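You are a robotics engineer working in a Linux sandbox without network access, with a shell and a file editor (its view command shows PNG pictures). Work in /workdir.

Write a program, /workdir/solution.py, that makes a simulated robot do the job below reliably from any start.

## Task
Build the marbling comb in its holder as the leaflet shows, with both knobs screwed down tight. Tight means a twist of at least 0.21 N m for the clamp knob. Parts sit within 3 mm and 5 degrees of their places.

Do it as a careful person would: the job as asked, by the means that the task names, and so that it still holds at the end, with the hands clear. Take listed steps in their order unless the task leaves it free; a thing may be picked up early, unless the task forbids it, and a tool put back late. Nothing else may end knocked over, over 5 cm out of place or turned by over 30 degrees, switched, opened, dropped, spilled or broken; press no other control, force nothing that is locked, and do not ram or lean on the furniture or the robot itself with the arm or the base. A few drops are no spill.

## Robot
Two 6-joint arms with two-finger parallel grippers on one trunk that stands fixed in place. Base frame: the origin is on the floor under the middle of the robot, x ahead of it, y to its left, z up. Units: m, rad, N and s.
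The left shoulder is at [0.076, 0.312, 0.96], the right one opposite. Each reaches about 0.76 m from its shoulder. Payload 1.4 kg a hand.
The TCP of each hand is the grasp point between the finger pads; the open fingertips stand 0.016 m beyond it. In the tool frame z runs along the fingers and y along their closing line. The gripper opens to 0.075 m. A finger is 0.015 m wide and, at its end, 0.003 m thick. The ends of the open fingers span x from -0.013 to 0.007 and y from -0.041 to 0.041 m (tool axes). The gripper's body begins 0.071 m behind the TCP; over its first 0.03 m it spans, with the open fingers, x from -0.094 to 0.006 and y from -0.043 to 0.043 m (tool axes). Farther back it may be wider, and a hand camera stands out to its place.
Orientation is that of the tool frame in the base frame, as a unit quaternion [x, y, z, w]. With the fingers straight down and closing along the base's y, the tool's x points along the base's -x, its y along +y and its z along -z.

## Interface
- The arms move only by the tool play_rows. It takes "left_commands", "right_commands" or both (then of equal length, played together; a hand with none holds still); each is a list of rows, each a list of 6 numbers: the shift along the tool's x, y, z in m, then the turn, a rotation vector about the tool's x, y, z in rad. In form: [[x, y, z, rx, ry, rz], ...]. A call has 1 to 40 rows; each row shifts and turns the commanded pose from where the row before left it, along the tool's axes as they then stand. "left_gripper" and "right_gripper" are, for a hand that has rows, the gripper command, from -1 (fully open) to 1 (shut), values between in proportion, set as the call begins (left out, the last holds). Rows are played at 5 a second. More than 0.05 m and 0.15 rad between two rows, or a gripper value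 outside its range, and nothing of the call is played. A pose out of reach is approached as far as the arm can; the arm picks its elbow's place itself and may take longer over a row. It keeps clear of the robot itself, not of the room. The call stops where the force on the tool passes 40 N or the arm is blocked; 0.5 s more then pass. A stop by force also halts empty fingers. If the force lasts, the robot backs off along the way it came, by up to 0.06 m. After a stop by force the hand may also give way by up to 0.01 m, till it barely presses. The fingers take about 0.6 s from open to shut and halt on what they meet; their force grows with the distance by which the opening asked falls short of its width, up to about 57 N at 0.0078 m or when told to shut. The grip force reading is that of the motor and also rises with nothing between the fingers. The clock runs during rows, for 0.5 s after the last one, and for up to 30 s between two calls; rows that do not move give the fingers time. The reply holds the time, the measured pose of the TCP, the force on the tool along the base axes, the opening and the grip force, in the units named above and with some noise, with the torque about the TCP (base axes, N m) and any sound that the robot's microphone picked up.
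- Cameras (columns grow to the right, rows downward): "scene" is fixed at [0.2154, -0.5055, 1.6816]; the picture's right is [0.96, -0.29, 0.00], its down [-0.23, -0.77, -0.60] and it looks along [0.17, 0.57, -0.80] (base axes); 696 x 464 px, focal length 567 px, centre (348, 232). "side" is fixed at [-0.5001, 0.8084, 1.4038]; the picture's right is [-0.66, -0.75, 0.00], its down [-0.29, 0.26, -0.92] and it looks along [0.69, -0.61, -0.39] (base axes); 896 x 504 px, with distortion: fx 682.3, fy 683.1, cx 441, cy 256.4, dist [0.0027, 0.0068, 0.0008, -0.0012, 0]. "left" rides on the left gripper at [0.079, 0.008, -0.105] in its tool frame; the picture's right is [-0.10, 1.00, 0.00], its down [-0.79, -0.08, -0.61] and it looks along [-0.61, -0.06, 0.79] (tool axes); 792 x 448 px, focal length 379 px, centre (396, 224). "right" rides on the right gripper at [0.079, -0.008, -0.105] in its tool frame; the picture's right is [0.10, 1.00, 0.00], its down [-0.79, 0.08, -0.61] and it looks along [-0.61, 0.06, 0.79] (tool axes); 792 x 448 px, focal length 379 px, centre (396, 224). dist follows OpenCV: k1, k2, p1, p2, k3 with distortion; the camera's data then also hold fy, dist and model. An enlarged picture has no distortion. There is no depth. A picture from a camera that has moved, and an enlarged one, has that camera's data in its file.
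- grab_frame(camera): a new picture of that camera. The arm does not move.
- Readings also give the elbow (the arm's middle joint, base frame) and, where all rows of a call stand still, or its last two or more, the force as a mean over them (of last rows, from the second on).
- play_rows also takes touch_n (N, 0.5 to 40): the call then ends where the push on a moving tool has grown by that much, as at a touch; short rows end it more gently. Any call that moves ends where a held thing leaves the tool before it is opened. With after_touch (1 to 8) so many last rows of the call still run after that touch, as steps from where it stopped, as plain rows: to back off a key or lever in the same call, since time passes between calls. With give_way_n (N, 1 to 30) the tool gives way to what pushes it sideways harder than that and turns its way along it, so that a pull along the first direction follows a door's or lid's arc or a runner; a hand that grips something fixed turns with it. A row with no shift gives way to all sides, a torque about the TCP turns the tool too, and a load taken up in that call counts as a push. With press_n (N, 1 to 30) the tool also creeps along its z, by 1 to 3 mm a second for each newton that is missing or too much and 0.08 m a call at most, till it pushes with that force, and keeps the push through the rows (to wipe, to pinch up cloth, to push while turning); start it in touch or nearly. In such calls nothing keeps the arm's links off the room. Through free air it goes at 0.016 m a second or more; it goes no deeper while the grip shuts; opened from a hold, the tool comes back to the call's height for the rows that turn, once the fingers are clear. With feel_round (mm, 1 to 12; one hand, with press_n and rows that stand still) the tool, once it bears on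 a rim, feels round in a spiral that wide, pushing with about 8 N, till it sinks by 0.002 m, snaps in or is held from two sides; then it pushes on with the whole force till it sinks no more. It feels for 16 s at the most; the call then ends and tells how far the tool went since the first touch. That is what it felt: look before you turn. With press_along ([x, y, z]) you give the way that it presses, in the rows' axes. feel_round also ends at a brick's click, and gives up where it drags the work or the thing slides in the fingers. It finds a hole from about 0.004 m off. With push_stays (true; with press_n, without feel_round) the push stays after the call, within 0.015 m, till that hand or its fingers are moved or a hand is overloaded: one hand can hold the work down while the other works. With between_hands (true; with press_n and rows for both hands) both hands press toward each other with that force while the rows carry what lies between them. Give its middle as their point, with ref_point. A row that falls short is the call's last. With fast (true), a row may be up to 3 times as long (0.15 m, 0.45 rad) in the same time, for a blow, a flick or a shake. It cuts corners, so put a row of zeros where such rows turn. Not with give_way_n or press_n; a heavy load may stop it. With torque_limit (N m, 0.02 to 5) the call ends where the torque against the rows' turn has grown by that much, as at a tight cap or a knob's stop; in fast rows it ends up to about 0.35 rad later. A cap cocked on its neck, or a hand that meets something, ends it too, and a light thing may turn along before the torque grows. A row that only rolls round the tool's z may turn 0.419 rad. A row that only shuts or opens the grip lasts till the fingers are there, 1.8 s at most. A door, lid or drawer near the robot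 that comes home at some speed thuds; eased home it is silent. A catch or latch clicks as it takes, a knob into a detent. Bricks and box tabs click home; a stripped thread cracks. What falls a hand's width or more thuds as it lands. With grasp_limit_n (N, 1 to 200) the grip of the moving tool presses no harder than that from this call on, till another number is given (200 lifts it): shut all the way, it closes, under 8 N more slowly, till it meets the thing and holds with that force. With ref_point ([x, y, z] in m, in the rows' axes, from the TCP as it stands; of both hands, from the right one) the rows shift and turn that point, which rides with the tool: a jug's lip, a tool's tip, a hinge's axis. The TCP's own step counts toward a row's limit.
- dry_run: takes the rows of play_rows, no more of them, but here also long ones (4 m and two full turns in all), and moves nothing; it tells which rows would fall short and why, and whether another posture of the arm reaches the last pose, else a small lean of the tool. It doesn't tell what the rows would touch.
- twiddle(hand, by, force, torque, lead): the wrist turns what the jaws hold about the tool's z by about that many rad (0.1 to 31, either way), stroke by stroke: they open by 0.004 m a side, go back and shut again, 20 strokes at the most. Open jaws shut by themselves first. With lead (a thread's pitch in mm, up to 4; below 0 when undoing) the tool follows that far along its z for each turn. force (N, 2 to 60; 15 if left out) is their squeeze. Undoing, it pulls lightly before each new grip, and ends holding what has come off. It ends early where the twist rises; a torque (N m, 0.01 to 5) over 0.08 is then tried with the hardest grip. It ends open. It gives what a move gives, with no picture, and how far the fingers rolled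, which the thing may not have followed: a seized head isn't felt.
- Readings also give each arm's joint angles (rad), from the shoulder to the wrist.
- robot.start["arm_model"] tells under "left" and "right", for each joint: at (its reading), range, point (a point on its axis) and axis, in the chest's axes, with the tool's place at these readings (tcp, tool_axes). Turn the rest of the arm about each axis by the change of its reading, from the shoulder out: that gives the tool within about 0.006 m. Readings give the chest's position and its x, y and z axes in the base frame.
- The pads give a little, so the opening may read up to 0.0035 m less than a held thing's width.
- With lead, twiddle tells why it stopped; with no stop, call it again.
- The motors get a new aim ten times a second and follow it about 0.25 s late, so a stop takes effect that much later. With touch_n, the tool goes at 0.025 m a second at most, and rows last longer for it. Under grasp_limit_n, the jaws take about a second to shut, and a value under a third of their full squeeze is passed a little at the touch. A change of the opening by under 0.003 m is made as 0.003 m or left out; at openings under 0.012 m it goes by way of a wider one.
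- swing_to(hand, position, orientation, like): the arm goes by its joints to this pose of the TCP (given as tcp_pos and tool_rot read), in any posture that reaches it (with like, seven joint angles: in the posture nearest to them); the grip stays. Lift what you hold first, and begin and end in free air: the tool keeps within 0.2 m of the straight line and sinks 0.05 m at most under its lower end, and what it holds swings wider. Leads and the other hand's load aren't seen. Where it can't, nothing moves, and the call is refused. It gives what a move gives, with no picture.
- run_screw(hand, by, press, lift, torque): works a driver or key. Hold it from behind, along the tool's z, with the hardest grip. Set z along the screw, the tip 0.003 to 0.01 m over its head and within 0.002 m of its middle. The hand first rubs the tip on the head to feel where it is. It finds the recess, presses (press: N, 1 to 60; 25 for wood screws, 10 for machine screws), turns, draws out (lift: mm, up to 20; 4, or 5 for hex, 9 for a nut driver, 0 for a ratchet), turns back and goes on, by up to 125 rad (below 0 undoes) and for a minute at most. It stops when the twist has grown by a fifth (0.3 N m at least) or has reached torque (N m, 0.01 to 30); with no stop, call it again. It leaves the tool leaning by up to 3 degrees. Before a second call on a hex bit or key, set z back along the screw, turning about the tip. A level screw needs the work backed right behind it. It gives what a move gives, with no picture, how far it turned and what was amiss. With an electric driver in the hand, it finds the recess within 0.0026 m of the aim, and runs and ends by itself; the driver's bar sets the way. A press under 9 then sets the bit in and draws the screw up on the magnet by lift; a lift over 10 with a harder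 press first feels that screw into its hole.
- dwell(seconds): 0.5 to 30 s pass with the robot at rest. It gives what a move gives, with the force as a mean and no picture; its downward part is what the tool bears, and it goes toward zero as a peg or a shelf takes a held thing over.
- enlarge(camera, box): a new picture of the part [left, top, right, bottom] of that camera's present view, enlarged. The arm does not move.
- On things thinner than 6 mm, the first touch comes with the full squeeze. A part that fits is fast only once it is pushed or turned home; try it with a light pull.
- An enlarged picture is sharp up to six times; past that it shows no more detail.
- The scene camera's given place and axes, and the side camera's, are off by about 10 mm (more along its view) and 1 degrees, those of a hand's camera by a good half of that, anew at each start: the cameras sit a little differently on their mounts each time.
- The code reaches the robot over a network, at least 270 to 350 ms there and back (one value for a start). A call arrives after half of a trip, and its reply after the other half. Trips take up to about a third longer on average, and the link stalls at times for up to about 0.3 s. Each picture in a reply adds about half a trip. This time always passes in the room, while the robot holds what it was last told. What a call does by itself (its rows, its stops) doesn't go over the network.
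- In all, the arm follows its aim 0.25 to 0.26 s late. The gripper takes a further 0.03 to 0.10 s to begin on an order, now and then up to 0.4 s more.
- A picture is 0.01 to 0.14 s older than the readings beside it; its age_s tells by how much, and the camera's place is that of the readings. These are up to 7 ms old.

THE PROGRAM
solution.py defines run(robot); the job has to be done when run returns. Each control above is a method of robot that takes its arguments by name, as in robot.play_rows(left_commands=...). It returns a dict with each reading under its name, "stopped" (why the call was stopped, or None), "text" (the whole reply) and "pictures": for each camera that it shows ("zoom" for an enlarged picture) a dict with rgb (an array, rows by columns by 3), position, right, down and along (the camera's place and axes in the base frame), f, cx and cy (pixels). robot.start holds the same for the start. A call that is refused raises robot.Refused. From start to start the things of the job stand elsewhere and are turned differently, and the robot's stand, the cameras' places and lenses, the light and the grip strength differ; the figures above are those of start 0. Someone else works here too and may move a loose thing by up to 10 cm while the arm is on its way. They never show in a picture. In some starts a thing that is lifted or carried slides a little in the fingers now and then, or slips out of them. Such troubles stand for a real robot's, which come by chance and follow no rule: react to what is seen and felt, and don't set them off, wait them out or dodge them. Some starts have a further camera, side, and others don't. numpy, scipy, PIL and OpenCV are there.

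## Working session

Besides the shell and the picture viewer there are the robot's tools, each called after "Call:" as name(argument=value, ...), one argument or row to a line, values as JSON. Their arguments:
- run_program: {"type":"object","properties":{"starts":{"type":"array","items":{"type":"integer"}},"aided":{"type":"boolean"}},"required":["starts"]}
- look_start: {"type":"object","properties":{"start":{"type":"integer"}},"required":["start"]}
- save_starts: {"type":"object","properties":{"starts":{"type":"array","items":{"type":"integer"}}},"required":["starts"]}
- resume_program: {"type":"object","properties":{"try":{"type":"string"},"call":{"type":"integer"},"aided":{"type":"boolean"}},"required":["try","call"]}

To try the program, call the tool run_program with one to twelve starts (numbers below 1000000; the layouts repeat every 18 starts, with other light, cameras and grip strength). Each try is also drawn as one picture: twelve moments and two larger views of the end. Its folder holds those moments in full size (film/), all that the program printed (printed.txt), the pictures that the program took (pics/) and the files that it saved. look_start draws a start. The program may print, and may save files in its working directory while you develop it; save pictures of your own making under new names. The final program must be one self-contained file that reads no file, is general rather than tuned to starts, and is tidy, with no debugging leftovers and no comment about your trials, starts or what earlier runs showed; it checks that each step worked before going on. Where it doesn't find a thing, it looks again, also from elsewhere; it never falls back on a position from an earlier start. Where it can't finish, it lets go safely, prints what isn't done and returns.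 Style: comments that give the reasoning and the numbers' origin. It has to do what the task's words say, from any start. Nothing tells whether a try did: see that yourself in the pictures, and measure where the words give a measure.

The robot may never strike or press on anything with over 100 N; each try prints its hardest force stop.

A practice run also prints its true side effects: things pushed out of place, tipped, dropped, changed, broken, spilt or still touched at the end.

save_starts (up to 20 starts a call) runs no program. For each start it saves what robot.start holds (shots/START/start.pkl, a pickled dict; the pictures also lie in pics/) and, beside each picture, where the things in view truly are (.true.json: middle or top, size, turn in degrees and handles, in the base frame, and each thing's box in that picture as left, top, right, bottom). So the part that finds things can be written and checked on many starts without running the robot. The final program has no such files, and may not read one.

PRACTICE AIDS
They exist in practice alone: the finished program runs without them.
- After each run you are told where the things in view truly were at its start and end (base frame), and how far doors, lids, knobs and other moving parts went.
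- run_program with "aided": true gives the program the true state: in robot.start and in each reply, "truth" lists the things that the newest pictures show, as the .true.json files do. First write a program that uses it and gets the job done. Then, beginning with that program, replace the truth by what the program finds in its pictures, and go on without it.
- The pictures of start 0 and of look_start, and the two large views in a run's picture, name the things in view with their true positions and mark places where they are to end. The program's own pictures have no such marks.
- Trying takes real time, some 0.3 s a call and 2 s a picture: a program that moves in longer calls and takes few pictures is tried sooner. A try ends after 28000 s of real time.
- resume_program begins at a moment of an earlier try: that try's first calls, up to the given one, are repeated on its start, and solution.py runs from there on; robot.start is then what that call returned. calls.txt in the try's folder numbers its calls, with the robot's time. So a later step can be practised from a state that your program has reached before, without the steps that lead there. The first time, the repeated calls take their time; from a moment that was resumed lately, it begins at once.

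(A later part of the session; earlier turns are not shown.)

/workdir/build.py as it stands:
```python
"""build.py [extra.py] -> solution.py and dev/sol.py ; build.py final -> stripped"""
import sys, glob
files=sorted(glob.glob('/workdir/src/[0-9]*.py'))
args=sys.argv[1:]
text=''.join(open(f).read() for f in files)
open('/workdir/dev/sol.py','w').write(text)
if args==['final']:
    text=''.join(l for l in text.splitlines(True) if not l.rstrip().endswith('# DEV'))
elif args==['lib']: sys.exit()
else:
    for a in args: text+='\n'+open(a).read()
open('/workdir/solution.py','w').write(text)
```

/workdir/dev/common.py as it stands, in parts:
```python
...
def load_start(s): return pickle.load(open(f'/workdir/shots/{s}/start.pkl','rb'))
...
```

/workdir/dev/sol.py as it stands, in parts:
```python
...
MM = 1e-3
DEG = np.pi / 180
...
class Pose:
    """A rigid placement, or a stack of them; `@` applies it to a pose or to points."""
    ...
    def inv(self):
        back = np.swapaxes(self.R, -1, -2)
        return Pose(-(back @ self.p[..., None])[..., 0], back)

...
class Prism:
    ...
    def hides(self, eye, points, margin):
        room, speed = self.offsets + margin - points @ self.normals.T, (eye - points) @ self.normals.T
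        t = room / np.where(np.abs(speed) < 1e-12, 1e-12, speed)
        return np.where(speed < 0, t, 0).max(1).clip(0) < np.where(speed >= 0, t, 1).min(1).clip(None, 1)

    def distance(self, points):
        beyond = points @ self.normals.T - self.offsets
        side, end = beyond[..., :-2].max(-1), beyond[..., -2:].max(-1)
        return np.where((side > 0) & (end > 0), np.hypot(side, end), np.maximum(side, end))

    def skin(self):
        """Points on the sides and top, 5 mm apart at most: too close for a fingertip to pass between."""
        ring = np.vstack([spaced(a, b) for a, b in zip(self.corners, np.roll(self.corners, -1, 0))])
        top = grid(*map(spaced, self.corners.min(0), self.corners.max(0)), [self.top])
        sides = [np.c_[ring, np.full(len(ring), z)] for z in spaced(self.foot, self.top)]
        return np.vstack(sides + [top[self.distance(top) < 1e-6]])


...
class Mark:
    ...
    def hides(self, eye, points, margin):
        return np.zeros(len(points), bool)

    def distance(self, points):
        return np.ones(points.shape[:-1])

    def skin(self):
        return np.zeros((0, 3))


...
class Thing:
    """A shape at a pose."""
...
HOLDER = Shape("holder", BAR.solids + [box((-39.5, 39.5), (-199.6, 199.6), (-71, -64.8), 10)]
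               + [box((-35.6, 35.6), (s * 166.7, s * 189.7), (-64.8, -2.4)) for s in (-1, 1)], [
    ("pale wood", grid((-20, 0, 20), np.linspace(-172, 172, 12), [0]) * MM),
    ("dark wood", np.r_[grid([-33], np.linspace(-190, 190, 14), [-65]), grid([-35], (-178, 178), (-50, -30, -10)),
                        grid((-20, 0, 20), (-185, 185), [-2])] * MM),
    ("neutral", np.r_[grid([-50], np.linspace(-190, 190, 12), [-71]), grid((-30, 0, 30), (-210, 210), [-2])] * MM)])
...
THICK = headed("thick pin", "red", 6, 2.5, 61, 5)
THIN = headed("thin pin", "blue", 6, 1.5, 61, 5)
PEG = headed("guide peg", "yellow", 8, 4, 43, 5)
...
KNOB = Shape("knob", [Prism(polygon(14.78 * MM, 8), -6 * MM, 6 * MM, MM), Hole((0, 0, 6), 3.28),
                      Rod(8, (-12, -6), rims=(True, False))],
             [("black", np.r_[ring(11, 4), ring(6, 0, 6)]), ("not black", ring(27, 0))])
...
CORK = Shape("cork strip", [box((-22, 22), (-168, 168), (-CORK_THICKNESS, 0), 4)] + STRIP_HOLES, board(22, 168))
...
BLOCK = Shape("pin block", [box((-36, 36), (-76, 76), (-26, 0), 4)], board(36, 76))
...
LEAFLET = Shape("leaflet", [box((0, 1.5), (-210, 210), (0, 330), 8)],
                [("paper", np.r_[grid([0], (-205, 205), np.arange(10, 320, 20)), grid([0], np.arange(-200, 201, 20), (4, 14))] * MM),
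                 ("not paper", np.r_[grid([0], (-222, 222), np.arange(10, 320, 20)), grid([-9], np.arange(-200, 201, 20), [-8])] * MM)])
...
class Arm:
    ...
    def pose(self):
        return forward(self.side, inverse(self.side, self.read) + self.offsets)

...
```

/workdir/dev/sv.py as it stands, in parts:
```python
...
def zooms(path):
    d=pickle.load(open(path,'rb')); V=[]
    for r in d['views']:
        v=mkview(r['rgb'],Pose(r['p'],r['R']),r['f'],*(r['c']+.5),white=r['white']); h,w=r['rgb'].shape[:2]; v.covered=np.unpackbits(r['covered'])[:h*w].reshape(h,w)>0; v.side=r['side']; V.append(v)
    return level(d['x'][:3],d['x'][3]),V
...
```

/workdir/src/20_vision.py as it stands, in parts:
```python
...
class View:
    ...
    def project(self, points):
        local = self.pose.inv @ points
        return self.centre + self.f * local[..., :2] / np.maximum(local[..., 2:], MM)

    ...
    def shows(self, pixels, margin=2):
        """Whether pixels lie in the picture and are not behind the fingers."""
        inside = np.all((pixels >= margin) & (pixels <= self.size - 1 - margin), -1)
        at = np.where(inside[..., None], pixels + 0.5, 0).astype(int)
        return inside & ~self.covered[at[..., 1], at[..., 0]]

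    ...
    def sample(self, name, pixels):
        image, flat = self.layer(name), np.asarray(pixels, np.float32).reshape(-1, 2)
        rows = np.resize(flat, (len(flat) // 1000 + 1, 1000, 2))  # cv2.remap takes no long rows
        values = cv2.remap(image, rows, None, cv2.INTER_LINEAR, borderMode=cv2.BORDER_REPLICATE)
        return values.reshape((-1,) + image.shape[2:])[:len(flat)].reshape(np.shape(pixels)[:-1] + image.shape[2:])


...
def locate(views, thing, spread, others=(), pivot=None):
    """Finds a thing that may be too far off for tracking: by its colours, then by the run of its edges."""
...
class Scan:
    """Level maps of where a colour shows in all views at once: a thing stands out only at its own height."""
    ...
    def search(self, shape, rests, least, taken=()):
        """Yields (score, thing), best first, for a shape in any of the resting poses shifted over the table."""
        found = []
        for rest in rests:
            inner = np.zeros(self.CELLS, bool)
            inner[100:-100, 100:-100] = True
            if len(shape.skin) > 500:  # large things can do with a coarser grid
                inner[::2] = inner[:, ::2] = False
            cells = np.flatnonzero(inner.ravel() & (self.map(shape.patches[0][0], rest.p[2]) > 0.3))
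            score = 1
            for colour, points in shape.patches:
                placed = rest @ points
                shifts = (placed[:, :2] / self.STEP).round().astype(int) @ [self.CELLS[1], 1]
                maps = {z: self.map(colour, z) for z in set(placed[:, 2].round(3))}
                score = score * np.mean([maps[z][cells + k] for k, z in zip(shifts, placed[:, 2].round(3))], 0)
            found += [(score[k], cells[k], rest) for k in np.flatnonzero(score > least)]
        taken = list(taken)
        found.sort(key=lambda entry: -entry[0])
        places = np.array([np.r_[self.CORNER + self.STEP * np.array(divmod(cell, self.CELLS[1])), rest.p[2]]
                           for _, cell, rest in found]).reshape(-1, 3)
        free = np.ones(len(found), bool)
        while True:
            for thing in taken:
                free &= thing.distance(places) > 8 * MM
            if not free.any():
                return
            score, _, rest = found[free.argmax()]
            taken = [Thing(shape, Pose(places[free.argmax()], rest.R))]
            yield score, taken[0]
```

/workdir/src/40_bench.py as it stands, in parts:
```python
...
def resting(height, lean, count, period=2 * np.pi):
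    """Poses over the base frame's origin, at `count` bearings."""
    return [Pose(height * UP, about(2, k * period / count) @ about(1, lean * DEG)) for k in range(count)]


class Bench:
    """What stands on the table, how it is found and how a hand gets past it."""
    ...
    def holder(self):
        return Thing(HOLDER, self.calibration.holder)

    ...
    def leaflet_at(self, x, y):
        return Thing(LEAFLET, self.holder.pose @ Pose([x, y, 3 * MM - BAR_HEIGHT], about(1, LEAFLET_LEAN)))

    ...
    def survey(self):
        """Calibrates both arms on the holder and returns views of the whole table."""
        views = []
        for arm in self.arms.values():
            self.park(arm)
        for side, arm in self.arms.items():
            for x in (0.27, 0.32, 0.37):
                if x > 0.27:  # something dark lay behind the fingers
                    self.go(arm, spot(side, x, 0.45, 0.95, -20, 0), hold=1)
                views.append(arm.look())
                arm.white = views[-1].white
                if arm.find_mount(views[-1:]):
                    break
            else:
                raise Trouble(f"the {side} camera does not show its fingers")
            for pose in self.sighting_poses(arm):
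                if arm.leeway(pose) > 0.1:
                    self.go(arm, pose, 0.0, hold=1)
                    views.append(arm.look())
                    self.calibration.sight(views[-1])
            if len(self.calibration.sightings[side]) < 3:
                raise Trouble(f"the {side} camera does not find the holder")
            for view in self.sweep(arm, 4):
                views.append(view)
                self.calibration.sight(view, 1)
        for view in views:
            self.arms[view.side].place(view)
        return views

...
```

Call:
run_program(
  starts=[21,27,28,29,30,31,32,33,34,35],
)

```text
start 21: the program ran to its end; ended at 74 s after 41 calls; force stops 0; side effects: none; picture: runs/012_start21/film.png
truly, at the start (base frame, m): thin pin middle [0.406, 0.364, 0.774], turned 91.0 degrees; thick pin middle [0.406, 0.324, 0.774], turned 91.0 degrees; thin pin middle [0.446, 0.365, 0.774], turned 91.0 degrees; guide peg middle [0.56, 0.07, 0.746], turned -96.0 degrees; thick pin middle [0.487, 0.366, 0.774], turned 91.0 degrees; thin pin middle [0.486, 0.325, 0.774], turned 91.0 degrees; thick pin middle [0.526, 0.366, 0.774], turned 91.0 degrees; thin pin middle [0.526, 0.326, 0.774], turned 91.0 degrees; thick pin middle [0.437, -0.203, 0.774], turned 93.0 degrees; thin pin middle [0.44, -0.242, 0.774], turned 93.0 degrees; guide peg middle [0.446, -0.292, 0.746], turned -109.0 degrees; thick pin middle [0.48, -0.242, 0.774], turned 93.0 degrees; thin pin middle [0.518, -0.198, 0.774], turned 93.0 degrees; thick pin middle [0.52, -0.24, 0.774], turned 93.0 degrees; thin pin middle [0.558, -0.196, 0.774], turned 93.0 degrees; cork strip middle [0.483, 0.071, 0.754], turned -87.0 degrees
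truly, at the end (base frame, m): thin pin middle [0.406, 0.364, 0.774], turned 91.0 degrees; thick pin middle [0.406, 0.324, 0.774], turned 91.0 degrees; thin pin middle [0.446, 0.365, 0.774], turned 91.0 degrees; guide peg middle [0.56, 0.07, 0.746], turned -96.0 degrees; thick pin middle [0.487, 0.366, 0.774], turned 91.0 degrees; thin pin middle [0.486, 0.325, 0.774], turned 91.0 degrees; thick pin middle [0.526, 0.366, 0.774], turned 91.0 degrees; thin pin middle [0.526, 0.326, 0.774], turned 91.0 degrees; thick pin middle [0.437, -0.203, 0.774], turned 93.0 degrees; thin pin middle [0.44, -0.242, 0.774], turned 93.0 degrees; guide peg middle [0.446, -0.292, 0.746], turned -109.0 degrees; thick pin middle [0.48, -0.242, 0.774], turned 93.0 degrees; thin pin middle [0.518, -0.198, 0.774], turned 93.0 degrees; thick pin middle [0.52, -0.24, 0.774], turned 93.0 degrees; thin pin middle [0.558, -0.196, 0.774], turned 93.0 degrees; cork strip middle [0.483, 0.071, 0.754], turned -87.0 degrees
{'left': 7, 'right': 6} 20

start 27: the program ran to its end; ended at 79 s after 41 calls; force stops 0; side effects: none; picture: runs/012_start27/film.png
truly, at the start (base frame, m): thin pin middle [0.441, 0.342, 0.774], turned 120.0 degrees; thick pin middle [0.461, 0.308, 0.774], turned 120.0 degrees; thin pin middle [0.476, 0.362, 0.774], turned 120.0 degrees; guide peg middle [0.748, 0.389, 0.746], turned 40.0 degrees; thick pin middle [0.511, 0.384, 0.774], turned 120.0 degrees; thin pin middle [0.53, 0.348, 0.774], turned 120.0 degrees; thick pin middle [0.545, 0.403, 0.774], turned 120.0 degrees; thin pin middle [0.565, 0.368, 0.774], turned 120.0 degrees; thick pin middle [0.448, -0.148, 0.774], turned 88.0 degrees; thin pin middle [0.448, -0.187, 0.774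], turned 88.0 degrees; guide peg middle [0.359, 0.03, 0.746], turned -106.0 degrees; thick pin middle [0.487, -0.19, 0.774], turned 88.0 degrees; thin pin middle [0.529, -0.15, 0.774], turned 88.0 degrees; thick pin middle [0.527, -0.191, 0.774], turned 88.0 degrees; thin pin middle [0.57, -0.152, 0.774], turned 88.0 degrees; cork strip middle [0.499, 0.056, 0.754], turned -91.0 degrees
truly, at the end (base frame, m): thin pin middle [0.441, 0.342, 0.774], turned 120.0 degrees; thick pin middle [0.461, 0.308, 0.774], turned 120.0 degrees; thin pin middle [0.476, 0.362, 0.774], turned 120.0 degrees; guide peg middle [0.748, 0.389, 0.746], turned 40.0 degrees; thick pin middle [0.511, 0.384, 0.774], turned 120.0 degrees; thin pin middle [0.53, 0.348, 0.774], turned 120.0 degrees; thick pin middle [0.545, 0.403, 0.774], turned 120.0 degrees; thin pin middle [0.565, 0.368, 0.774], turned 120.0 degrees; thick pin middle [0.448, -0.148, 0.774], turned 88.0 degrees; thin pin middle [0.448, -0.187, 0.774], turned 88.0 degrees; guide peg middle [0.359, 0.03, 0.746], turned -106.0 degrees; thick pin middle [0.487, -0.19, 0.774], turned 88.0 degrees; thin pin middle [0.529, -0.15, 0.774], turned 88.0 degrees; thick pin middle [0.527, -0.191, 0.774], turned 88.0 degrees; thin pin middle [0.57, -0.152, 0.774], turned 88.0 degrees; cork strip middle [0.499, 0.056, 0.754], turned -91.0 degrees
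{'left': 8, 'right': 8} 20

start 28: the program ran to its end; ended at 73 s after 41 calls; force stops 0; side effects: none; picture: runs/012_start28/film.png
truly, at the start (base frame, m): thin pin middle [0.451, 0.206, 0.774], turned 93.0 degrees; thick pin middle [0.453, 0.166, 0.774], turned 93.0 degrees; thin pin middle [0.491, 0.208, 0.774], turned 93.0 degrees; guide peg middle [0.527, 0.3, 0.746], turned 144.0 degrees; thick pin middle [0.532, 0.211, 0.774], turned 93.0 degrees; thin pin middle [0.533, 0.17, 0.774], turned 93.0 degrees; thick pin middle [0.571, 0.212, 0.774], turned 93.0 degrees; thin pin middle [0.573, 0.172, 0.774], turned 93.0 degrees; thick pin middle [0.5, -0.335, 0.774], turned 75.0 degrees; thin pin middle [0.491, -0.373, 0.774], turned 75.0 degrees; guide peg middle [0.58, -0.281, 0.746], turned 92.0 degrees; thick pin middle [0.529, -0.385, 0.774], turned 75.0 degrees; thin pin middle [0.579, -0.355, 0.774], turned 75.0 degrees; thick pin middle [0.567, -0.395, 0.774], turned 75.0 degrees; thin pin middle [0.618, -0.367, 0.774], turned 75.0 degrees; cork strip middle [0.578, -0.033, 0.754], turned -90.0 degrees
truly, at the end (base frame, m): thin pin middle [0.451, 0.206, 0.774], turned 93.0 degrees; thick pin middle [0.453, 0.166, 0.774], turned 93.0 degrees; thin pin middle [0.491, 0.208, 0.774], turned 93.0 degrees; guide peg middle [0.527, 0.3, 0.746], turned 144.0 degrees; thick pin middle [0.532, 0.211, 0.774], turned 93.0 degrees; thin pin middle [0.533, 0.17, 0.774], turned 93.0 degrees; thick pin middle [0.571, 0.212, 0.774], turned 93.0 degrees; thin pin middle [0.573, 0.172, 0.774], turned 93.0 degrees; thick pin middle [0.5, -0.335, 0.774], turned 75.0 degrees; thin pin middle [0.491, -0.373, 0.774], turned 75.0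 degrees; guide peg middle [0.58, -0.281, 0.746], turned 92.0 degrees; thick pin middle [0.529, -0.385, 0.774], turned 75.0 degrees; thin pin middle [0.579, -0.355, 0.774], turned 75.0 degrees; thick pin middle [0.567, -0.395, 0.774], turned 75.0 degrees; thin pin middle [0.618, -0.367, 0.774], turned 75.0 degrees; cork strip middle [0.578, -0.033, 0.754], turned -90.0 degrees
{'left': 8, 'right': 7} 20

start 29: the program ran to its end; ended at 74 s after 41 calls; force stops 0; side effects: none; picture: runs/012_start29/film.png
truly, at the start (base frame, m): thin pin middle [0.416, 0.231, 0.774], turned 67.0 degrees; thick pin middle [0.401, 0.195, 0.774], turned 67.0 degrees; thin pin middle [0.453, 0.216, 0.774], turned 67.0 degrees; guide peg middle [0.305, 0.142, 0.746], turned 47.0 degrees; thick pin middle [0.492, 0.2, 0.774], turned 67.0 degrees; thin pin middle [0.475, 0.163, 0.774], turned 67.0 degrees; thick pin middle [0.527, 0.185, 0.774], turned 67.0 degrees; thin pin middle [0.511, 0.148, 0.774], turned 67.0 degrees; thick pin middle [0.449, -0.314, 0.774], turned 99.0 degrees; thin pin middle [0.456, -0.353, 0.774], turned 99.0 degrees; guide peg middle [0.629, -0.381, 0.746], turned -54.0 degrees; thick pin middle [0.495, -0.349, 0.774], turned 99.0 degrees; thin pin middle [0.529, -0.301, 0.774], turned 99.0 degrees; thick pin middle [0.535, -0.343, 0.774], turned 99.0 degrees; thin pin middle [0.569, -0.296, 0.774], turned 99.0 degrees; cork strip middle [0.464, -0.066, 0.754], turned -97.0 degrees
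truly, at the end (base frame, m): thin pin middle [0.416, 0.231, 0.774], turned 67.0 degrees; thick pin middle [0.401, 0.195, 0.774], turned 67.0 degrees; thin pin middle [0.453, 0.216, 0.774], turned 67.0 degrees; guide peg middle [0.305, 0.142, 0.746], turned 47.0 degrees; thick pin middle [0.492, 0.2, 0.774], turned 67.0 degrees; thin pin middle [0.475, 0.163, 0.774], turned 67.0 degrees; thick pin middle [0.527, 0.185, 0.774], turned 67.0 degrees; thin pin middle [0.511, 0.148, 0.774], turned 67.0 degrees; thick pin middle [0.449, -0.314, 0.774], turned 99.0 degrees; thin pin middle [0.456, -0.353, 0.774], turned 99.0 degrees; guide peg middle [0.629, -0.381, 0.746], turned -54.0 degrees; thick pin middle [0.495, -0.349, 0.774], turned 99.0 degrees; thin pin middle [0.529, -0.301, 0.774], turned 99.0 degrees; thick pin middle [0.535, -0.343, 0.774], turned 99.0 degrees; thin pin middle [0.569, -0.296, 0.774], turned 99.0 degrees; cork strip middle [0.464, -0.066, 0.754], turned -97.0 degrees
{'left': 6, 'right': 8} 20

start 30: the program crashed; ended at 39 s after 22 calls; force stops 0; side effects: none; picture: runs/012_start30/film.png
truly, at the start (base frame, m): thin pin middle [0.487, 0.236, 0.774], turned 99.0 degrees; thick pin middle [0.493, 0.197, 0.774], turned 99.0 degrees; thin pin middle [0.527, 0.242, 0.774], turned 99.0 degrees; guide peg middle [0.544, 0.312, 0.746], turned 51.0 degrees; thick pin middle [0.567, 0.249, 0.774], turned 99.0 degrees; thin pin middle [0.572, 0.209, 0.774], turned 99.0 degrees; thick pin middle [0.606, 0.254, 0.774], turned 99.0 degrees; thin pin middle [0.612, 0.214, 0.774], turned 99.0 degrees; thick pin middle [0.448, -0.321, 0.774], turned 94.0 degrees; thin pin middle [0.452, -0.36, 0.774], turned 94.0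 degrees; guide peg middle [0.421, -0.118, 0.746], turned 2.0 degrees; thick pin middle [0.491, -0.36, 0.774], turned 94.0 degrees; thin pin middle [0.529, -0.315, 0.774], turned 94.0 degrees; thick pin middle [0.531, -0.357, 0.774], turned 94.0 degrees; thin pin middle [0.57, -0.314, 0.774], turned 94.0 degrees; cork strip middle [0.563, -0.112, 0.754], turned -93.0 degrees
truly, at the end (base frame, m): thin pin middle [0.487, 0.236, 0.774], turned 99.0 degrees; thick pin middle [0.493, 0.197, 0.774], turned 99.0 degrees; thin pin middle [0.527, 0.242, 0.774], turned 99.0 degrees; guide peg middle [0.544, 0.312, 0.746], turned 51.0 degrees; thick pin middle [0.567, 0.249, 0.774], turned 99.0 degrees; thin pin middle [0.572, 0.209, 0.774], turned 99.0 degrees; thick pin middle [0.606, 0.254, 0.774], turned 99.0 degrees; thin pin middle [0.612, 0.214, 0.774], turned 99.0 degrees; thick pin middle [0.448, -0.321, 0.774], turned 94.0 degrees; thin pin middle [0.452, -0.36, 0.774], turned 94.0 degrees; guide peg middle [0.421, -0.118, 0.746], turned 2.0 degrees; thick pin middle [0.491, -0.36, 0.774], turned 94.0 degrees; thin pin middle [0.529, -0.315, 0.774], turned 94.0 degrees; thick pin middle [0.531, -0.357, 0.774], turned 94.0 degrees; thin pin middle [0.57, -0.314, 0.774], turned 94.0 degrees; cork strip middle [0.563, -0.112, 0.754], turned -93.0 degrees
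Traceback (most recent call last):
  File "solution.py", line 1106, in run
    b=Bench(robot); views=b.survey(); cal=b.calibration
                          ~~~~~~~~^^
  File "solution.py", line 1079, in survey
    self.go(arm, pose, 0.0, hold=1)
    ~~~~~~~^^^^^^^^^^^^^^^^^^^^^^^^
  File "solution.py", line 1016, in go
    self.park(self.busy)
    ~~~~~~~~~^^^^^^^^^^^
  File "solution.py", line 1026, in park
    self.go(arm, spot(arm.side, 0.27, 0.43, 1.01, 10, 0), hold=1)
    ~~~~~~~^^^^^^^^^^^^^^^^^^^^^^^^^^^^^^^^^^^^^^^^^^^^^^^^^^^^^^
  File "solution.py", line 1014, in go
    raise Trouble("a pose is out of reach")
<run_path>.Trouble: a pose is out of reach

start 31: the program ran to its end; ended at 79 s after 41 calls; force stops 0; side effects: none; picture: runs/012_start31/film.png
truly, at the start (base frame, m): thin pin middle [0.44, 0.207, 0.774], turned 78.0 degrees; thick pin middle [0.432, 0.168, 0.774], turned 78.0 degrees; thin pin middle [0.48, 0.199, 0.774], turned 78.0 degrees; guide peg middle [0.697, 0.24, 0.746], turned -93.0 degrees; thick pin middle [0.52, 0.191, 0.774], turned 78.0 degrees; thin pin middle [0.51, 0.151, 0.774], turned 78.0 degrees; thick pin middle [0.558, 0.182, 0.774], turned 78.0 degrees; thin pin middle [0.549, 0.143, 0.774], turned 78.0 degrees; thick pin middle [0.471, -0.299, 0.774], turned 72.0 degrees; thin pin middle [0.46, -0.337, 0.774], turned 72.0 degrees; guide peg middle [0.38, -0.39, 0.746], turned -172.0 degrees; thick pin middle [0.496, -0.351, 0.774], turned 72.0 degrees; thin pin middle [0.548, -0.324, 0.774], turned 72.0 degrees; thick pin middle [0.534, -0.363, 0.774], turned 72.0 degrees; thin pin middle [0.586, -0.338, 0.774], turned 72.0 degrees; cork strip middle [0.521, -0.081, 0.754], turned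 -96.0 degrees
truly, at the end (base frame, m): thin pin middle [0.44, 0.207, 0.774], turned 78.0 degrees; thick pin middle [0.432, 0.168, 0.774], turned 78.0 degrees; thin pin middle [0.48, 0.199, 0.774], turned 78.0 degrees; guide peg middle [0.697, 0.24, 0.746], turned -93.0 degrees; thick pin middle [0.52, 0.191, 0.774], turned 78.0 degrees; thin pin middle [0.51, 0.151, 0.774], turned 78.0 degrees; thick pin middle [0.558, 0.182, 0.774], turned 78.0 degrees; thin pin middle [0.549, 0.143, 0.774], turned 78.0 degrees; thick pin middle [0.471, -0.299, 0.774], turned 72.0 degrees; thin pin middle [0.46, -0.337, 0.774], turned 72.0 degrees; guide peg middle [0.38, -0.39, 0.746], turned -172.0 degrees; thick pin middle [0.496, -0.351, 0.774], turned 72.0 degrees; thin pin middle [0.548, -0.324, 0.774], turned 72.0 degrees; thick pin middle [0.534, -0.363, 0.774], turned 72.0 degrees; thin pin middle [0.586, -0.338, 0.774], turned 72.0 degrees; cork strip middle [0.521, -0.081, 0.754], turned -96.0 degrees
{'left': 8, 'right': 7} 20

start 32: the program ran to its end; ended at 72 s after 41 calls; force stops 0; side effects: none; picture: runs/012_start32/film.png
truly, at the start (base frame, m): thin pin middle [0.435, 0.224, 0.774], turned 90.0 degrees; thick pin middle [0.435, 0.184, 0.774], turned 90.0 degrees; thin pin middle [0.475, 0.224, 0.774], turned 90.0 degrees; guide peg middle [0.612, 0.162, 0.746], turned -151.0 degrees; thick pin middle [0.516, 0.225, 0.774], turned 90.0 degrees; thin pin middle [0.515, 0.184, 0.774], turned 90.0 degrees; thick pin middle [0.555, 0.224, 0.774], turned 90.0 degrees; thin pin middle [0.555, 0.184, 0.774], turned 90.0 degrees; thick pin middle [0.434, -0.325, 0.774], turned 90.0 degrees; thin pin middle [0.436, -0.364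, 0.774], turned 90.0 degrees; guide peg middle [0.712, -0.12, 0.746], turned -32.0 degrees; thick pin middle [0.475, -0.366, 0.774], turned 90.0 degrees; thin pin middle [0.516, -0.324, 0.774], turned 90.0 degrees; thick pin middle [0.515, -0.366, 0.774], turned 90.0 degrees; thin pin middle [0.556, -0.325, 0.774], turned 90.0 degrees; cork strip middle [0.508, -0.07, 0.754], turned -90.0 degrees
truly, at the end (base frame, m): thin pin middle [0.435, 0.224, 0.774], turned 90.0 degrees; thick pin middle [0.435, 0.184, 0.774], turned 90.0 degrees; thin pin middle [0.475, 0.224, 0.774], turned 90.0 degrees; guide peg middle [0.612, 0.162, 0.746], turned -151.0 degrees; thick pin middle [0.516, 0.225, 0.774], turned 90.0 degrees; thin pin middle [0.515, 0.184, 0.774], turned 90.0 degrees; thick pin middle [0.555, 0.224, 0.774], turned 90.0 degrees; thin pin middle [0.555, 0.184, 0.774], turned 90.0 degrees; thick pin middle [0.434, -0.325, 0.774], turned 90.0 degrees; thin pin middle [0.436, -0.364, 0.774], turned 90.0 degrees; guide peg middle [0.712, -0.12, 0.746], turned -32.0 degrees; thick pin middle [0.475, -0.366, 0.774], turned 90.0 degrees; thin pin middle [0.516, -0.324, 0.774], turned 90.0 degrees; thick pin middle [0.515, -0.366, 0.774], turned 90.0 degrees; thin pin middle [0.556, -0.325, 0.774], turned 90.0 degrees; cork strip middle [0.508, -0.07, 0.754], turned -90.0 degrees
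{'left': 6, 'right': 7} 20

start 33: the program ran to its end; ended at 81 s after 41 calls; force stops 0; side effects: none; picture: runs/012_start33/film.png
truly, at the start (base frame, m): thin pin middle [0.451, 0.241, 0.774], turned 90.0 degrees; thick pin middle [0.451, 0.201, 0.774], turned 90.0 degrees; thin pin middle [0.491, 0.241, 0.774], turned 90.0 degrees; guide peg middle [0.368, 0.074, 0.746], turned 157.0 degrees; thick pin middle [0.533, 0.242, 0.774], turned 90.0 degrees; thin pin middle [0.531, 0.201, 0.774], turned 90.0 degrees; thick pin middle [0.571, 0.241, 0.774], turned 90.0 degrees; thin pin middle [0.571, 0.201, 0.774], turned 90.0 degrees; thick pin middle [0.471, -0.301, 0.774], turned 98.0 degrees; thin pin middle [0.478, -0.339, 0.774], turned 98.0 degrees; guide peg middle [0.391, -0.245, 0.746], turned -14.0 degrees; thick pin middle [0.517, -0.336, 0.774], turned 98.0 degrees; thin pin middle [0.552, -0.289, 0.774], turned 98.0 degrees; thick pin middle [0.557, -0.331, 0.774], turned 98.0 degrees; thin pin middle [0.592, -0.284, 0.774], turned 98.0 degrees; cork strip middle [0.505, 0.001, 0.754], turned -91.0 degrees
truly, at the end (base frame, m): thin pin middle [0.451, 0.241, 0.774], turned 90.0 degrees; thick pin middle [0.451, 0.201, 0.774], turned 90.0 degrees; thin pin middle [0.491, 0.241, 0.774], turned 90.0 degrees; guide peg middle [0.368, 0.074, 0.746], turned 157.0 degrees; thick pin middle [0.533, 0.242, 0.774], turned 90.0 degrees; thin pin middle [0.531, 0.201, 0.774], turned 90.0 degrees; thick pin middle [0.571, 0.241, 0.774], turned 90.0 degrees; thin pin middle [0.571, 0.201, 0.774], turned 90.0 degrees; thick pin middle [0.471, -0.301, 0.774], turned 98.0 degrees; thin pin middle [0.478, -0.339, 0.774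], turned 98.0 degrees; guide peg middle [0.391, -0.245, 0.746], turned -14.0 degrees; thick pin middle [0.517, -0.336, 0.774], turned 98.0 degrees; thin pin middle [0.552, -0.289, 0.774], turned 98.0 degrees; thick pin middle [0.557, -0.331, 0.774], turned 98.0 degrees; thin pin middle [0.592, -0.284, 0.774], turned 98.0 degrees; cork strip middle [0.505, 0.001, 0.754], turned -91.0 degrees
{'left': 9, 'right': 8} 20

start 34: the program ran to its end; ended at 72 s after 41 calls; force stops 0; side effects: none; picture: runs/012_start34/film.png
truly, at the start (base frame, m): thin pin middle [0.491, 0.284, 0.774], turned 97.0 degrees; thick pin middle [0.496, 0.244, 0.774], turned 97.0 degrees; thin pin middle [0.53, 0.289, 0.774], turned 97.0 degrees; guide peg middle [0.373, 0.242, 0.746], turned -155.0 degrees; thick pin middle [0.571, 0.295, 0.774], turned 97.0 degrees; thin pin middle [0.575, 0.254, 0.774], turned 97.0 degrees; thick pin middle [0.61, 0.299, 0.774], turned 97.0 degrees; thin pin middle [0.615, 0.259, 0.774], turned 97.0 degrees; thick pin middle [0.473, -0.278, 0.774], turned 120.0 degrees; thin pin middle [0.494, -0.312, 0.774], turned 120.0 degrees; guide peg middle [0.561, -0.122, 0.746], turned 170.0 degrees; thick pin middle [0.529, -0.293, 0.774], turned 120.0 degrees; thin pin middle [0.543, -0.236, 0.774], turned 120.0 degrees; thick pin middle [0.563, -0.273, 0.774], turned 120.0 degrees; thin pin middle [0.578, -0.217, 0.774], turned 120.0 degrees; cork strip middle [0.508, 0.03, 0.754], turned -90.0 degrees
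truly, at the end (base frame, m): thin pin middle [0.491, 0.284, 0.774], turned 97.0 degrees; thick pin middle [0.496, 0.244, 0.774], turned 97.0 degrees; thin pin middle [0.53, 0.289, 0.774], turned 97.0 degrees; guide peg middle [0.373, 0.242, 0.746], turned -155.0 degrees; thick pin middle [0.571, 0.295, 0.774], turned 97.0 degrees; thin pin middle [0.575, 0.254, 0.774], turned 97.0 degrees; thick pin middle [0.61, 0.299, 0.774], turned 97.0 degrees; thin pin middle [0.615, 0.259, 0.774], turned 97.0 degrees; thick pin middle [0.473, -0.278, 0.774], turned 120.0 degrees; thin pin middle [0.494, -0.312, 0.774], turned 120.0 degrees; guide peg middle [0.561, -0.122, 0.746], turned 170.0 degrees; thick pin middle [0.529, -0.293, 0.774], turned 120.0 degrees; thin pin middle [0.543, -0.236, 0.774], turned 120.0 degrees; thick pin middle [0.563, -0.273, 0.774], turned 120.0 degrees; thin pin middle [0.578, -0.217, 0.774], turned 120.0 degrees; cork strip middle [0.508, 0.03, 0.754], turned -90.0 degrees
{'left': 7, 'right': 6} 20

start 35: the program ran to its end; ended at 72 s after 41 calls; force stops 0; side effects: none; picture: runs/012_start35/film.png
truly, at the start (base frame, m): thin pin middle [0.464, 0.325, 0.774], turned 93.0 degrees; thick pin middle [0.466, 0.285, 0.774], turned 93.0 degrees; thin pin middle [0.504, 0.327, 0.774], turned 93.0 degrees; guide peg middle [0.399, 0.237, 0.746], turned -31.0 degrees; thick pin middle [0.545, 0.33, 0.774], turned 93.0 degrees; thin pin middle [0.546, 0.289, 0.774], turned 93.0 degrees; thick pin middle [0.584, 0.331, 0.774], turned 93.0 degrees; thin pin middle [0.586, 0.291, 0.774], turned 93.0 degrees; thick pin middle [0.403, -0.278, 0.774], turned 116.0 degrees; thin pin middle [0.421, -0.313, 0.774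], turned 116.0 degrees; guide peg middle [0.594, -0.261, 0.746], turned 95.0 degrees; thick pin middle [0.457, -0.297, 0.774], turned 116.0 degrees; thin pin middle [0.476, -0.242, 0.774], turned 116.0 degrees; thick pin middle [0.493, -0.28, 0.774], turned 116.0 degrees; thin pin middle [0.513, -0.225, 0.774], turned 116.0 degrees; cork strip middle [0.508, -0.02, 0.754], turned -90.0 degrees
truly, at the end (base frame, m): thin pin middle [0.464, 0.325, 0.774], turned 93.0 degrees; thick pin middle [0.466, 0.285, 0.774], turned 93.0 degrees; thin pin middle [0.504, 0.327, 0.774], turned 93.0 degrees; guide peg middle [0.399, 0.237, 0.746], turned -31.0 degrees; thick pin middle [0.545, 0.33, 0.774], turned 93.0 degrees; thin pin middle [0.546, 0.289, 0.774], turned 93.0 degrees; thick pin middle [0.584, 0.331, 0.774], turned 93.0 degrees; thin pin middle [0.586, 0.291, 0.774], turned 93.0 degrees; thick pin middle [0.403, -0.278, 0.774], turned 116.0 degrees; thin pin middle [0.421, -0.313, 0.774], turned 116.0 degrees; guide peg middle [0.594, -0.261, 0.746], turned 95.0 degrees; thick pin middle [0.457, -0.297, 0.774], turned 116.0 degrees; thin pin middle [0.476, -0.242, 0.774], turned 116.0 degrees; thick pin middle [0.493, -0.28, 0.774], turned 116.0 degrees; thin pin middle [0.513, -0.225, 0.774], turned 116.0 degrees; cork strip middle [0.508, -0.02, 0.754], turned -90.0 degrees
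{'left': 7, 'right': 7} 20
```

```bash
cd /workdir; sed -i 's/spot(arm.side, 0.27, 0.43, 1.01, 10, 0)/spot(arm.side, 0.28, 0.43, 0.98, 10, 12)/; s/spot(side, x, 0.45, 0.95, -20, 0)/spot(side, x, 0.45, 0.95, -20, 12)/' src/40_bench.py
python - <<'E'
p='/workdir/src/20_vision.py'; s=open(p).read()
a=s.index("        taken = list(taken)\n")
s=s[:a]+'''        found.sort(key=lambda entry: -entry[0])
        poses = Pose(np.array([np.r_[self.CORNER + self.STEP * np.array(divmod(cell, self.CELLS[1])), rest.p[2]]
                               for _, cell, rest in found]).reshape(-1, 3), np.array([rest.R for *_, rest in found]).reshape(-1, 3, 3))
        cores = poses @ shape.patches[0][1][::len(shape.patches[0][1]) // 20 + 1]
        free = np.ones(len(found), bool)
        while True:
            for thing in taken:  # no two things share their colour's patch
                free[free] = (thing.distance(cores[free]) < 6 * MM).mean(-1) < 0.15
            if not free.any():
                return
            taken = [Thing(shape, poses[free.argmax()])]
            yield found[free.argmax()][0], taken[0]
'''
open(p,'w').write(s)
E
python build.py lib; cd dev; cat >> sv.py <<'E'
class _R: start=load_start(0)
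def bench(layout):
    """a Bench as after the survey of that layout, and its views"""
    path=sorted(glob.glob(f'/workdir/runs/01[1-3]_start{layout+18}/survey.pkl'))[-1]; H,V=zooms(path); d=pickle.load(open(path,'rb'))
    b=Bench(_R); b.calibration.holder=H
    for h,(o,p,R,w) in d['arms'].items(): a=b.arms[h]; a.offsets,a.mount,a.white=o,Pose(p,R),w
    b.x=d['x']; return b,V
LAYOUTS=[k for k in range(18) if glob.glob(f'/workdir/runs/01[1-3]_start{k+18}/survey.pkl')]
E
cat > t22.py <<'E'
from sv import *
import sys,time
X=[]; C={}
for s in LAYOUTS:
    b,V=bench(s); H=b.holder.pose; T=b.table; t0=time.time(); X+=[b.x[10:16],b.x[22:28]]
    fits=[locate(V,b.leaflet_at(.11,0),[.022,.06,.0005,.001,.001,.08],[b.holder]) for _ in range(2)]
    out=f'{s} '+' '.join(f'{f.share:.2f} {((H.inv@f.pose).p[:2]/MM).round()}' for f in fits)
    leaf=Thing(LEAFLET,max(fits,key=lambda f:f.count).pose)
    sc=Scan(V,[H@HOLDER.solids[k].skin() for k in (0,-1,-2)]+[leaf.pose@LEAFLET.skin]); taken=[]
    for sh,r,n in ((THICK,resting(T+.0595,0,1),6),(THIN,resting(T+.0595,0,1),7),(PEG,resting(T+.0075,82,24),2),(KNOB,resting(T+.012,0,1),2),(CORK,resting(T+.019,0,90,np.pi),2),(BLOCK,resting(T+.026,0,45,np.pi),2)):
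        f=[x for x,_ in zip(sc.search(sh,r,.08 if len(sh.skin)<500 else .3,taken),range(n+1))]
        if sh is CORK: taken=[t for _,t in f[:2]]
        out+=f' | {sh.name[:5]} '+' '.join('%.2f'%x[0] for x in f[n-2:])
        for sc_,t in f[:n]:
            for v in V:
                for c,p in sh.patches:
                    uv=v.project(t.pose@p)
                    if 'not' not in c and v.shows(uv).all() and not b.holder.hides(v.pose.p,t.pose@p).any(): C.setdefault((sh.name,c),[]).append(np.median(v.sample('tint',uv),0))
    print(out,round(time.time()-t0,1))
for k,v in C.items(): print(k,*np.percentile(v,[15,50,85],axis=0).T.round(2))
X=np.array(X)/[MM,MM,MM,DEG,DEG,DEG]; print(X.mean(0).round(2),X.std(0).round(2))
E
python t22.py
```

```text
0 0.78 [93. 54.] 0.78 [93. 54.] | thick 0.64 0.59 | thin  0.50 0.50 | guide 0.37 0.22 0.14 | knob 0.70 0.68 0.50 | cork  0.68 0.67 0.31 | pin b 0.58 0.58 0.36 21.0
1 0.71 [144.  64.] 0.67 [145.  65.] | thick 0.58 0.56 | thin  0.52 0.48 | guide 0.24 0.24 0.21 | knob 0.73 0.70 0.48 | cork  0.70 0.61 0.33 | pin b 0.60 0.50 0.38 21.4
2 0.69 [ 65. 110.] 0.69 [ 65. 110.] | thick 0.60 0.56 0.18 | thin  0.46 0.44 0.41 | guide 0.19 0.17 | knob 0.58 0.57 0.42 | cork  0.60 0.54 0.30 | pin b 0.60 0.58 0.34 21.2
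3 0.76 [103. -64.] 0.76 [103. -64.] | thick 0.56 0.55 | thin  0.45 0.41 | guide 0.36 0.33 | knob 0.65 0.64 0.41 | cork  0.63 0.60 0.31 | pin b 0.54 0.49 0.35 22.9
4 0.72 [129.  21.] 0.72 [129.  21.] | thick 0.52 0.50 0.16 | thin  0.42 0.41 0.34 | guide 0.35 0.32 | knob 0.80 0.67 0.41 | cork  0.60 0.37 0.33 | pin b 0.62 0.51 0.44 23.8
5 0.76 [68. 20.] 0.69 [70. 20.] | thick 0.58 0.52 | thin  0.44 0.42 0.41 | guide 0.32 0.17 | knob 0.72 0.71 0.43 | cork  0.68 0.63 | pin b 0.55 0.52 0.36 23.1
6 0.73 [111.  -1.] 0.73 [111.  -1.] | thick 0.56 0.55 0.10 | thin  0.42 0.41 0.40 | guide 0.26 0.11 0.11 | knob 0.63 0.50 0.43 | cork  0.68 0.60 | pin b 0.66 0.55 0.44 23.3
7 0.79 [ 59. -17.] 0.79 [ 59. -17.] | thick 0.58 0.57 | thin  0.41 0.39 | guide 0.41 0.28 | knob 0.73 0.73 0.50 | cork  0.70 0.57 0.33 | pin b 0.48 0.42 0.38 23.0
8 0.69 [144.  21.] 0.69 [144.  21.] | thick 0.65 0.63 | thin  0.53 0.50 | guide 0.13 0.11 0.09 | knob 0.81 0.76 0.45 | cork  0.66 0.60 0.32 | pin b 0.60 0.54 0.37 21.2
9 0.70 [77. 17.] 0.70 [77. 17.] | thick 0.57 0.57 | thin  0.42 0.39 | guide 0.29 0.14 | knob 0.74 0.58 0.45 | cork  0.61 0.57 0.34 | pin b 0.59 0.59 0.40 23.3
10 0.76 [130. -33.] 0.76 [130. -33.] | thick 0.62 0.62 | thin  0.59 0.58 | guide 0.20 0.11 | knob 0.74 0.74 0.41 | cork  0.70 0.63 0.31 | pin b 0.58 0.58 0.40 22.8
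11 0.60 [149. -15.] 0.60 [149. -15.] | thick 0.63 0.62 0.18 | thin  0.50 0.50 0.47 | guide 0.40 0.26 | knob 0.68 0.60 0.48 | cork  0.62 0.61 0.31 | pin b 0.63 0.56 0.38 22.9
13 0.74 [153. -33.] 0.74 [154. -33.] | thick 0.66 0.65 | thin  0.56 0.52 0.30 | guide 0.34 0.16 | knob 0.64 0.60 0.44 | cork  0.75 0.70 0.31 | pin b 0.66 0.61 0.38 23.4
14 0.74 [112.   0.] 0.74 [112.   0.] | thick 0.62 0.61 0.21 | thin  0.60 0.58 0.22 | guide 0.21 0.20 0.10 | knob 0.78 0.53 0.39 | cork  0.66 0.66 0.33 | pin b 0.64 0.60 0.37 21.5
15 0.70 [46. 31.] 0.70 [46. 31.] | thick 0.65 0.63 | thin  0.54 0.54 0.29 | guide 0.33 0.26 | knob 0.70 0.70 0.39 | cork  0.54 0.51 0.33 | pin b 0.51 0.44 0.39 22.2
16 0.77 [146. -17.] 0.77 [146. -17.] | thick 0.63 0.63 | thin  0.51 0.45 | guide 0.42 0.27 0.10 | knob 0.64 0.56 0.44 | cork  0.66 0.64 0.35 | pin b 0.62 0.52 0.37 22.0
17 0.72 [ 64. -90.] 0.72 [ 64. -90.] | thick 0.55 0.55 | thin  0.42 0.42 0.42 | guide 0.48 0.15 | knob 0.74 0.63 0.48 | cork  0.68 0.62 0.33 | pin b 0.55 0.53 0.36 21.5
('thick pin', 'red') [0.51 0.95 1.05] [-0.01  0.01  0.04] [-1.09 -0.86 -0.53]
('thin pin', 'blue') [-0.46 -0.39 -0.18] [-0.39 -0.36 -0.24] [-0.63 -0.45 -0.24]
('guide peg', 'yellow') [0.07 0.12 0.15] [0.46 0.88 1.1 ] [-0.29 -0.08  0.07]
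('guide peg', 'wood') [0.15 0.25 0.3 ] [0.19 0.33 0.4 ] [-0.61 -0.31 -0.09]
('knob', 'black') [-0.01  0.01  0.02] [-0.05 -0.03 -0.01] [-1.13 -1.03 -0.78]
('cork strip', 'wood') [0.23 0.26 0.28] [0.29 0.35 0.38] [-0.26 -0.16 -0.03]
('pin block', 'wood') [0.24 0.28 0.3 ] [0.3  0.36 0.39] [-0.36 -0.29 -0.14]
[-0.02  0.06 -0.09 -0.22 -0.05 -0.02] [0.2  0.15 0.19 0.13 0.18 0.19]
```

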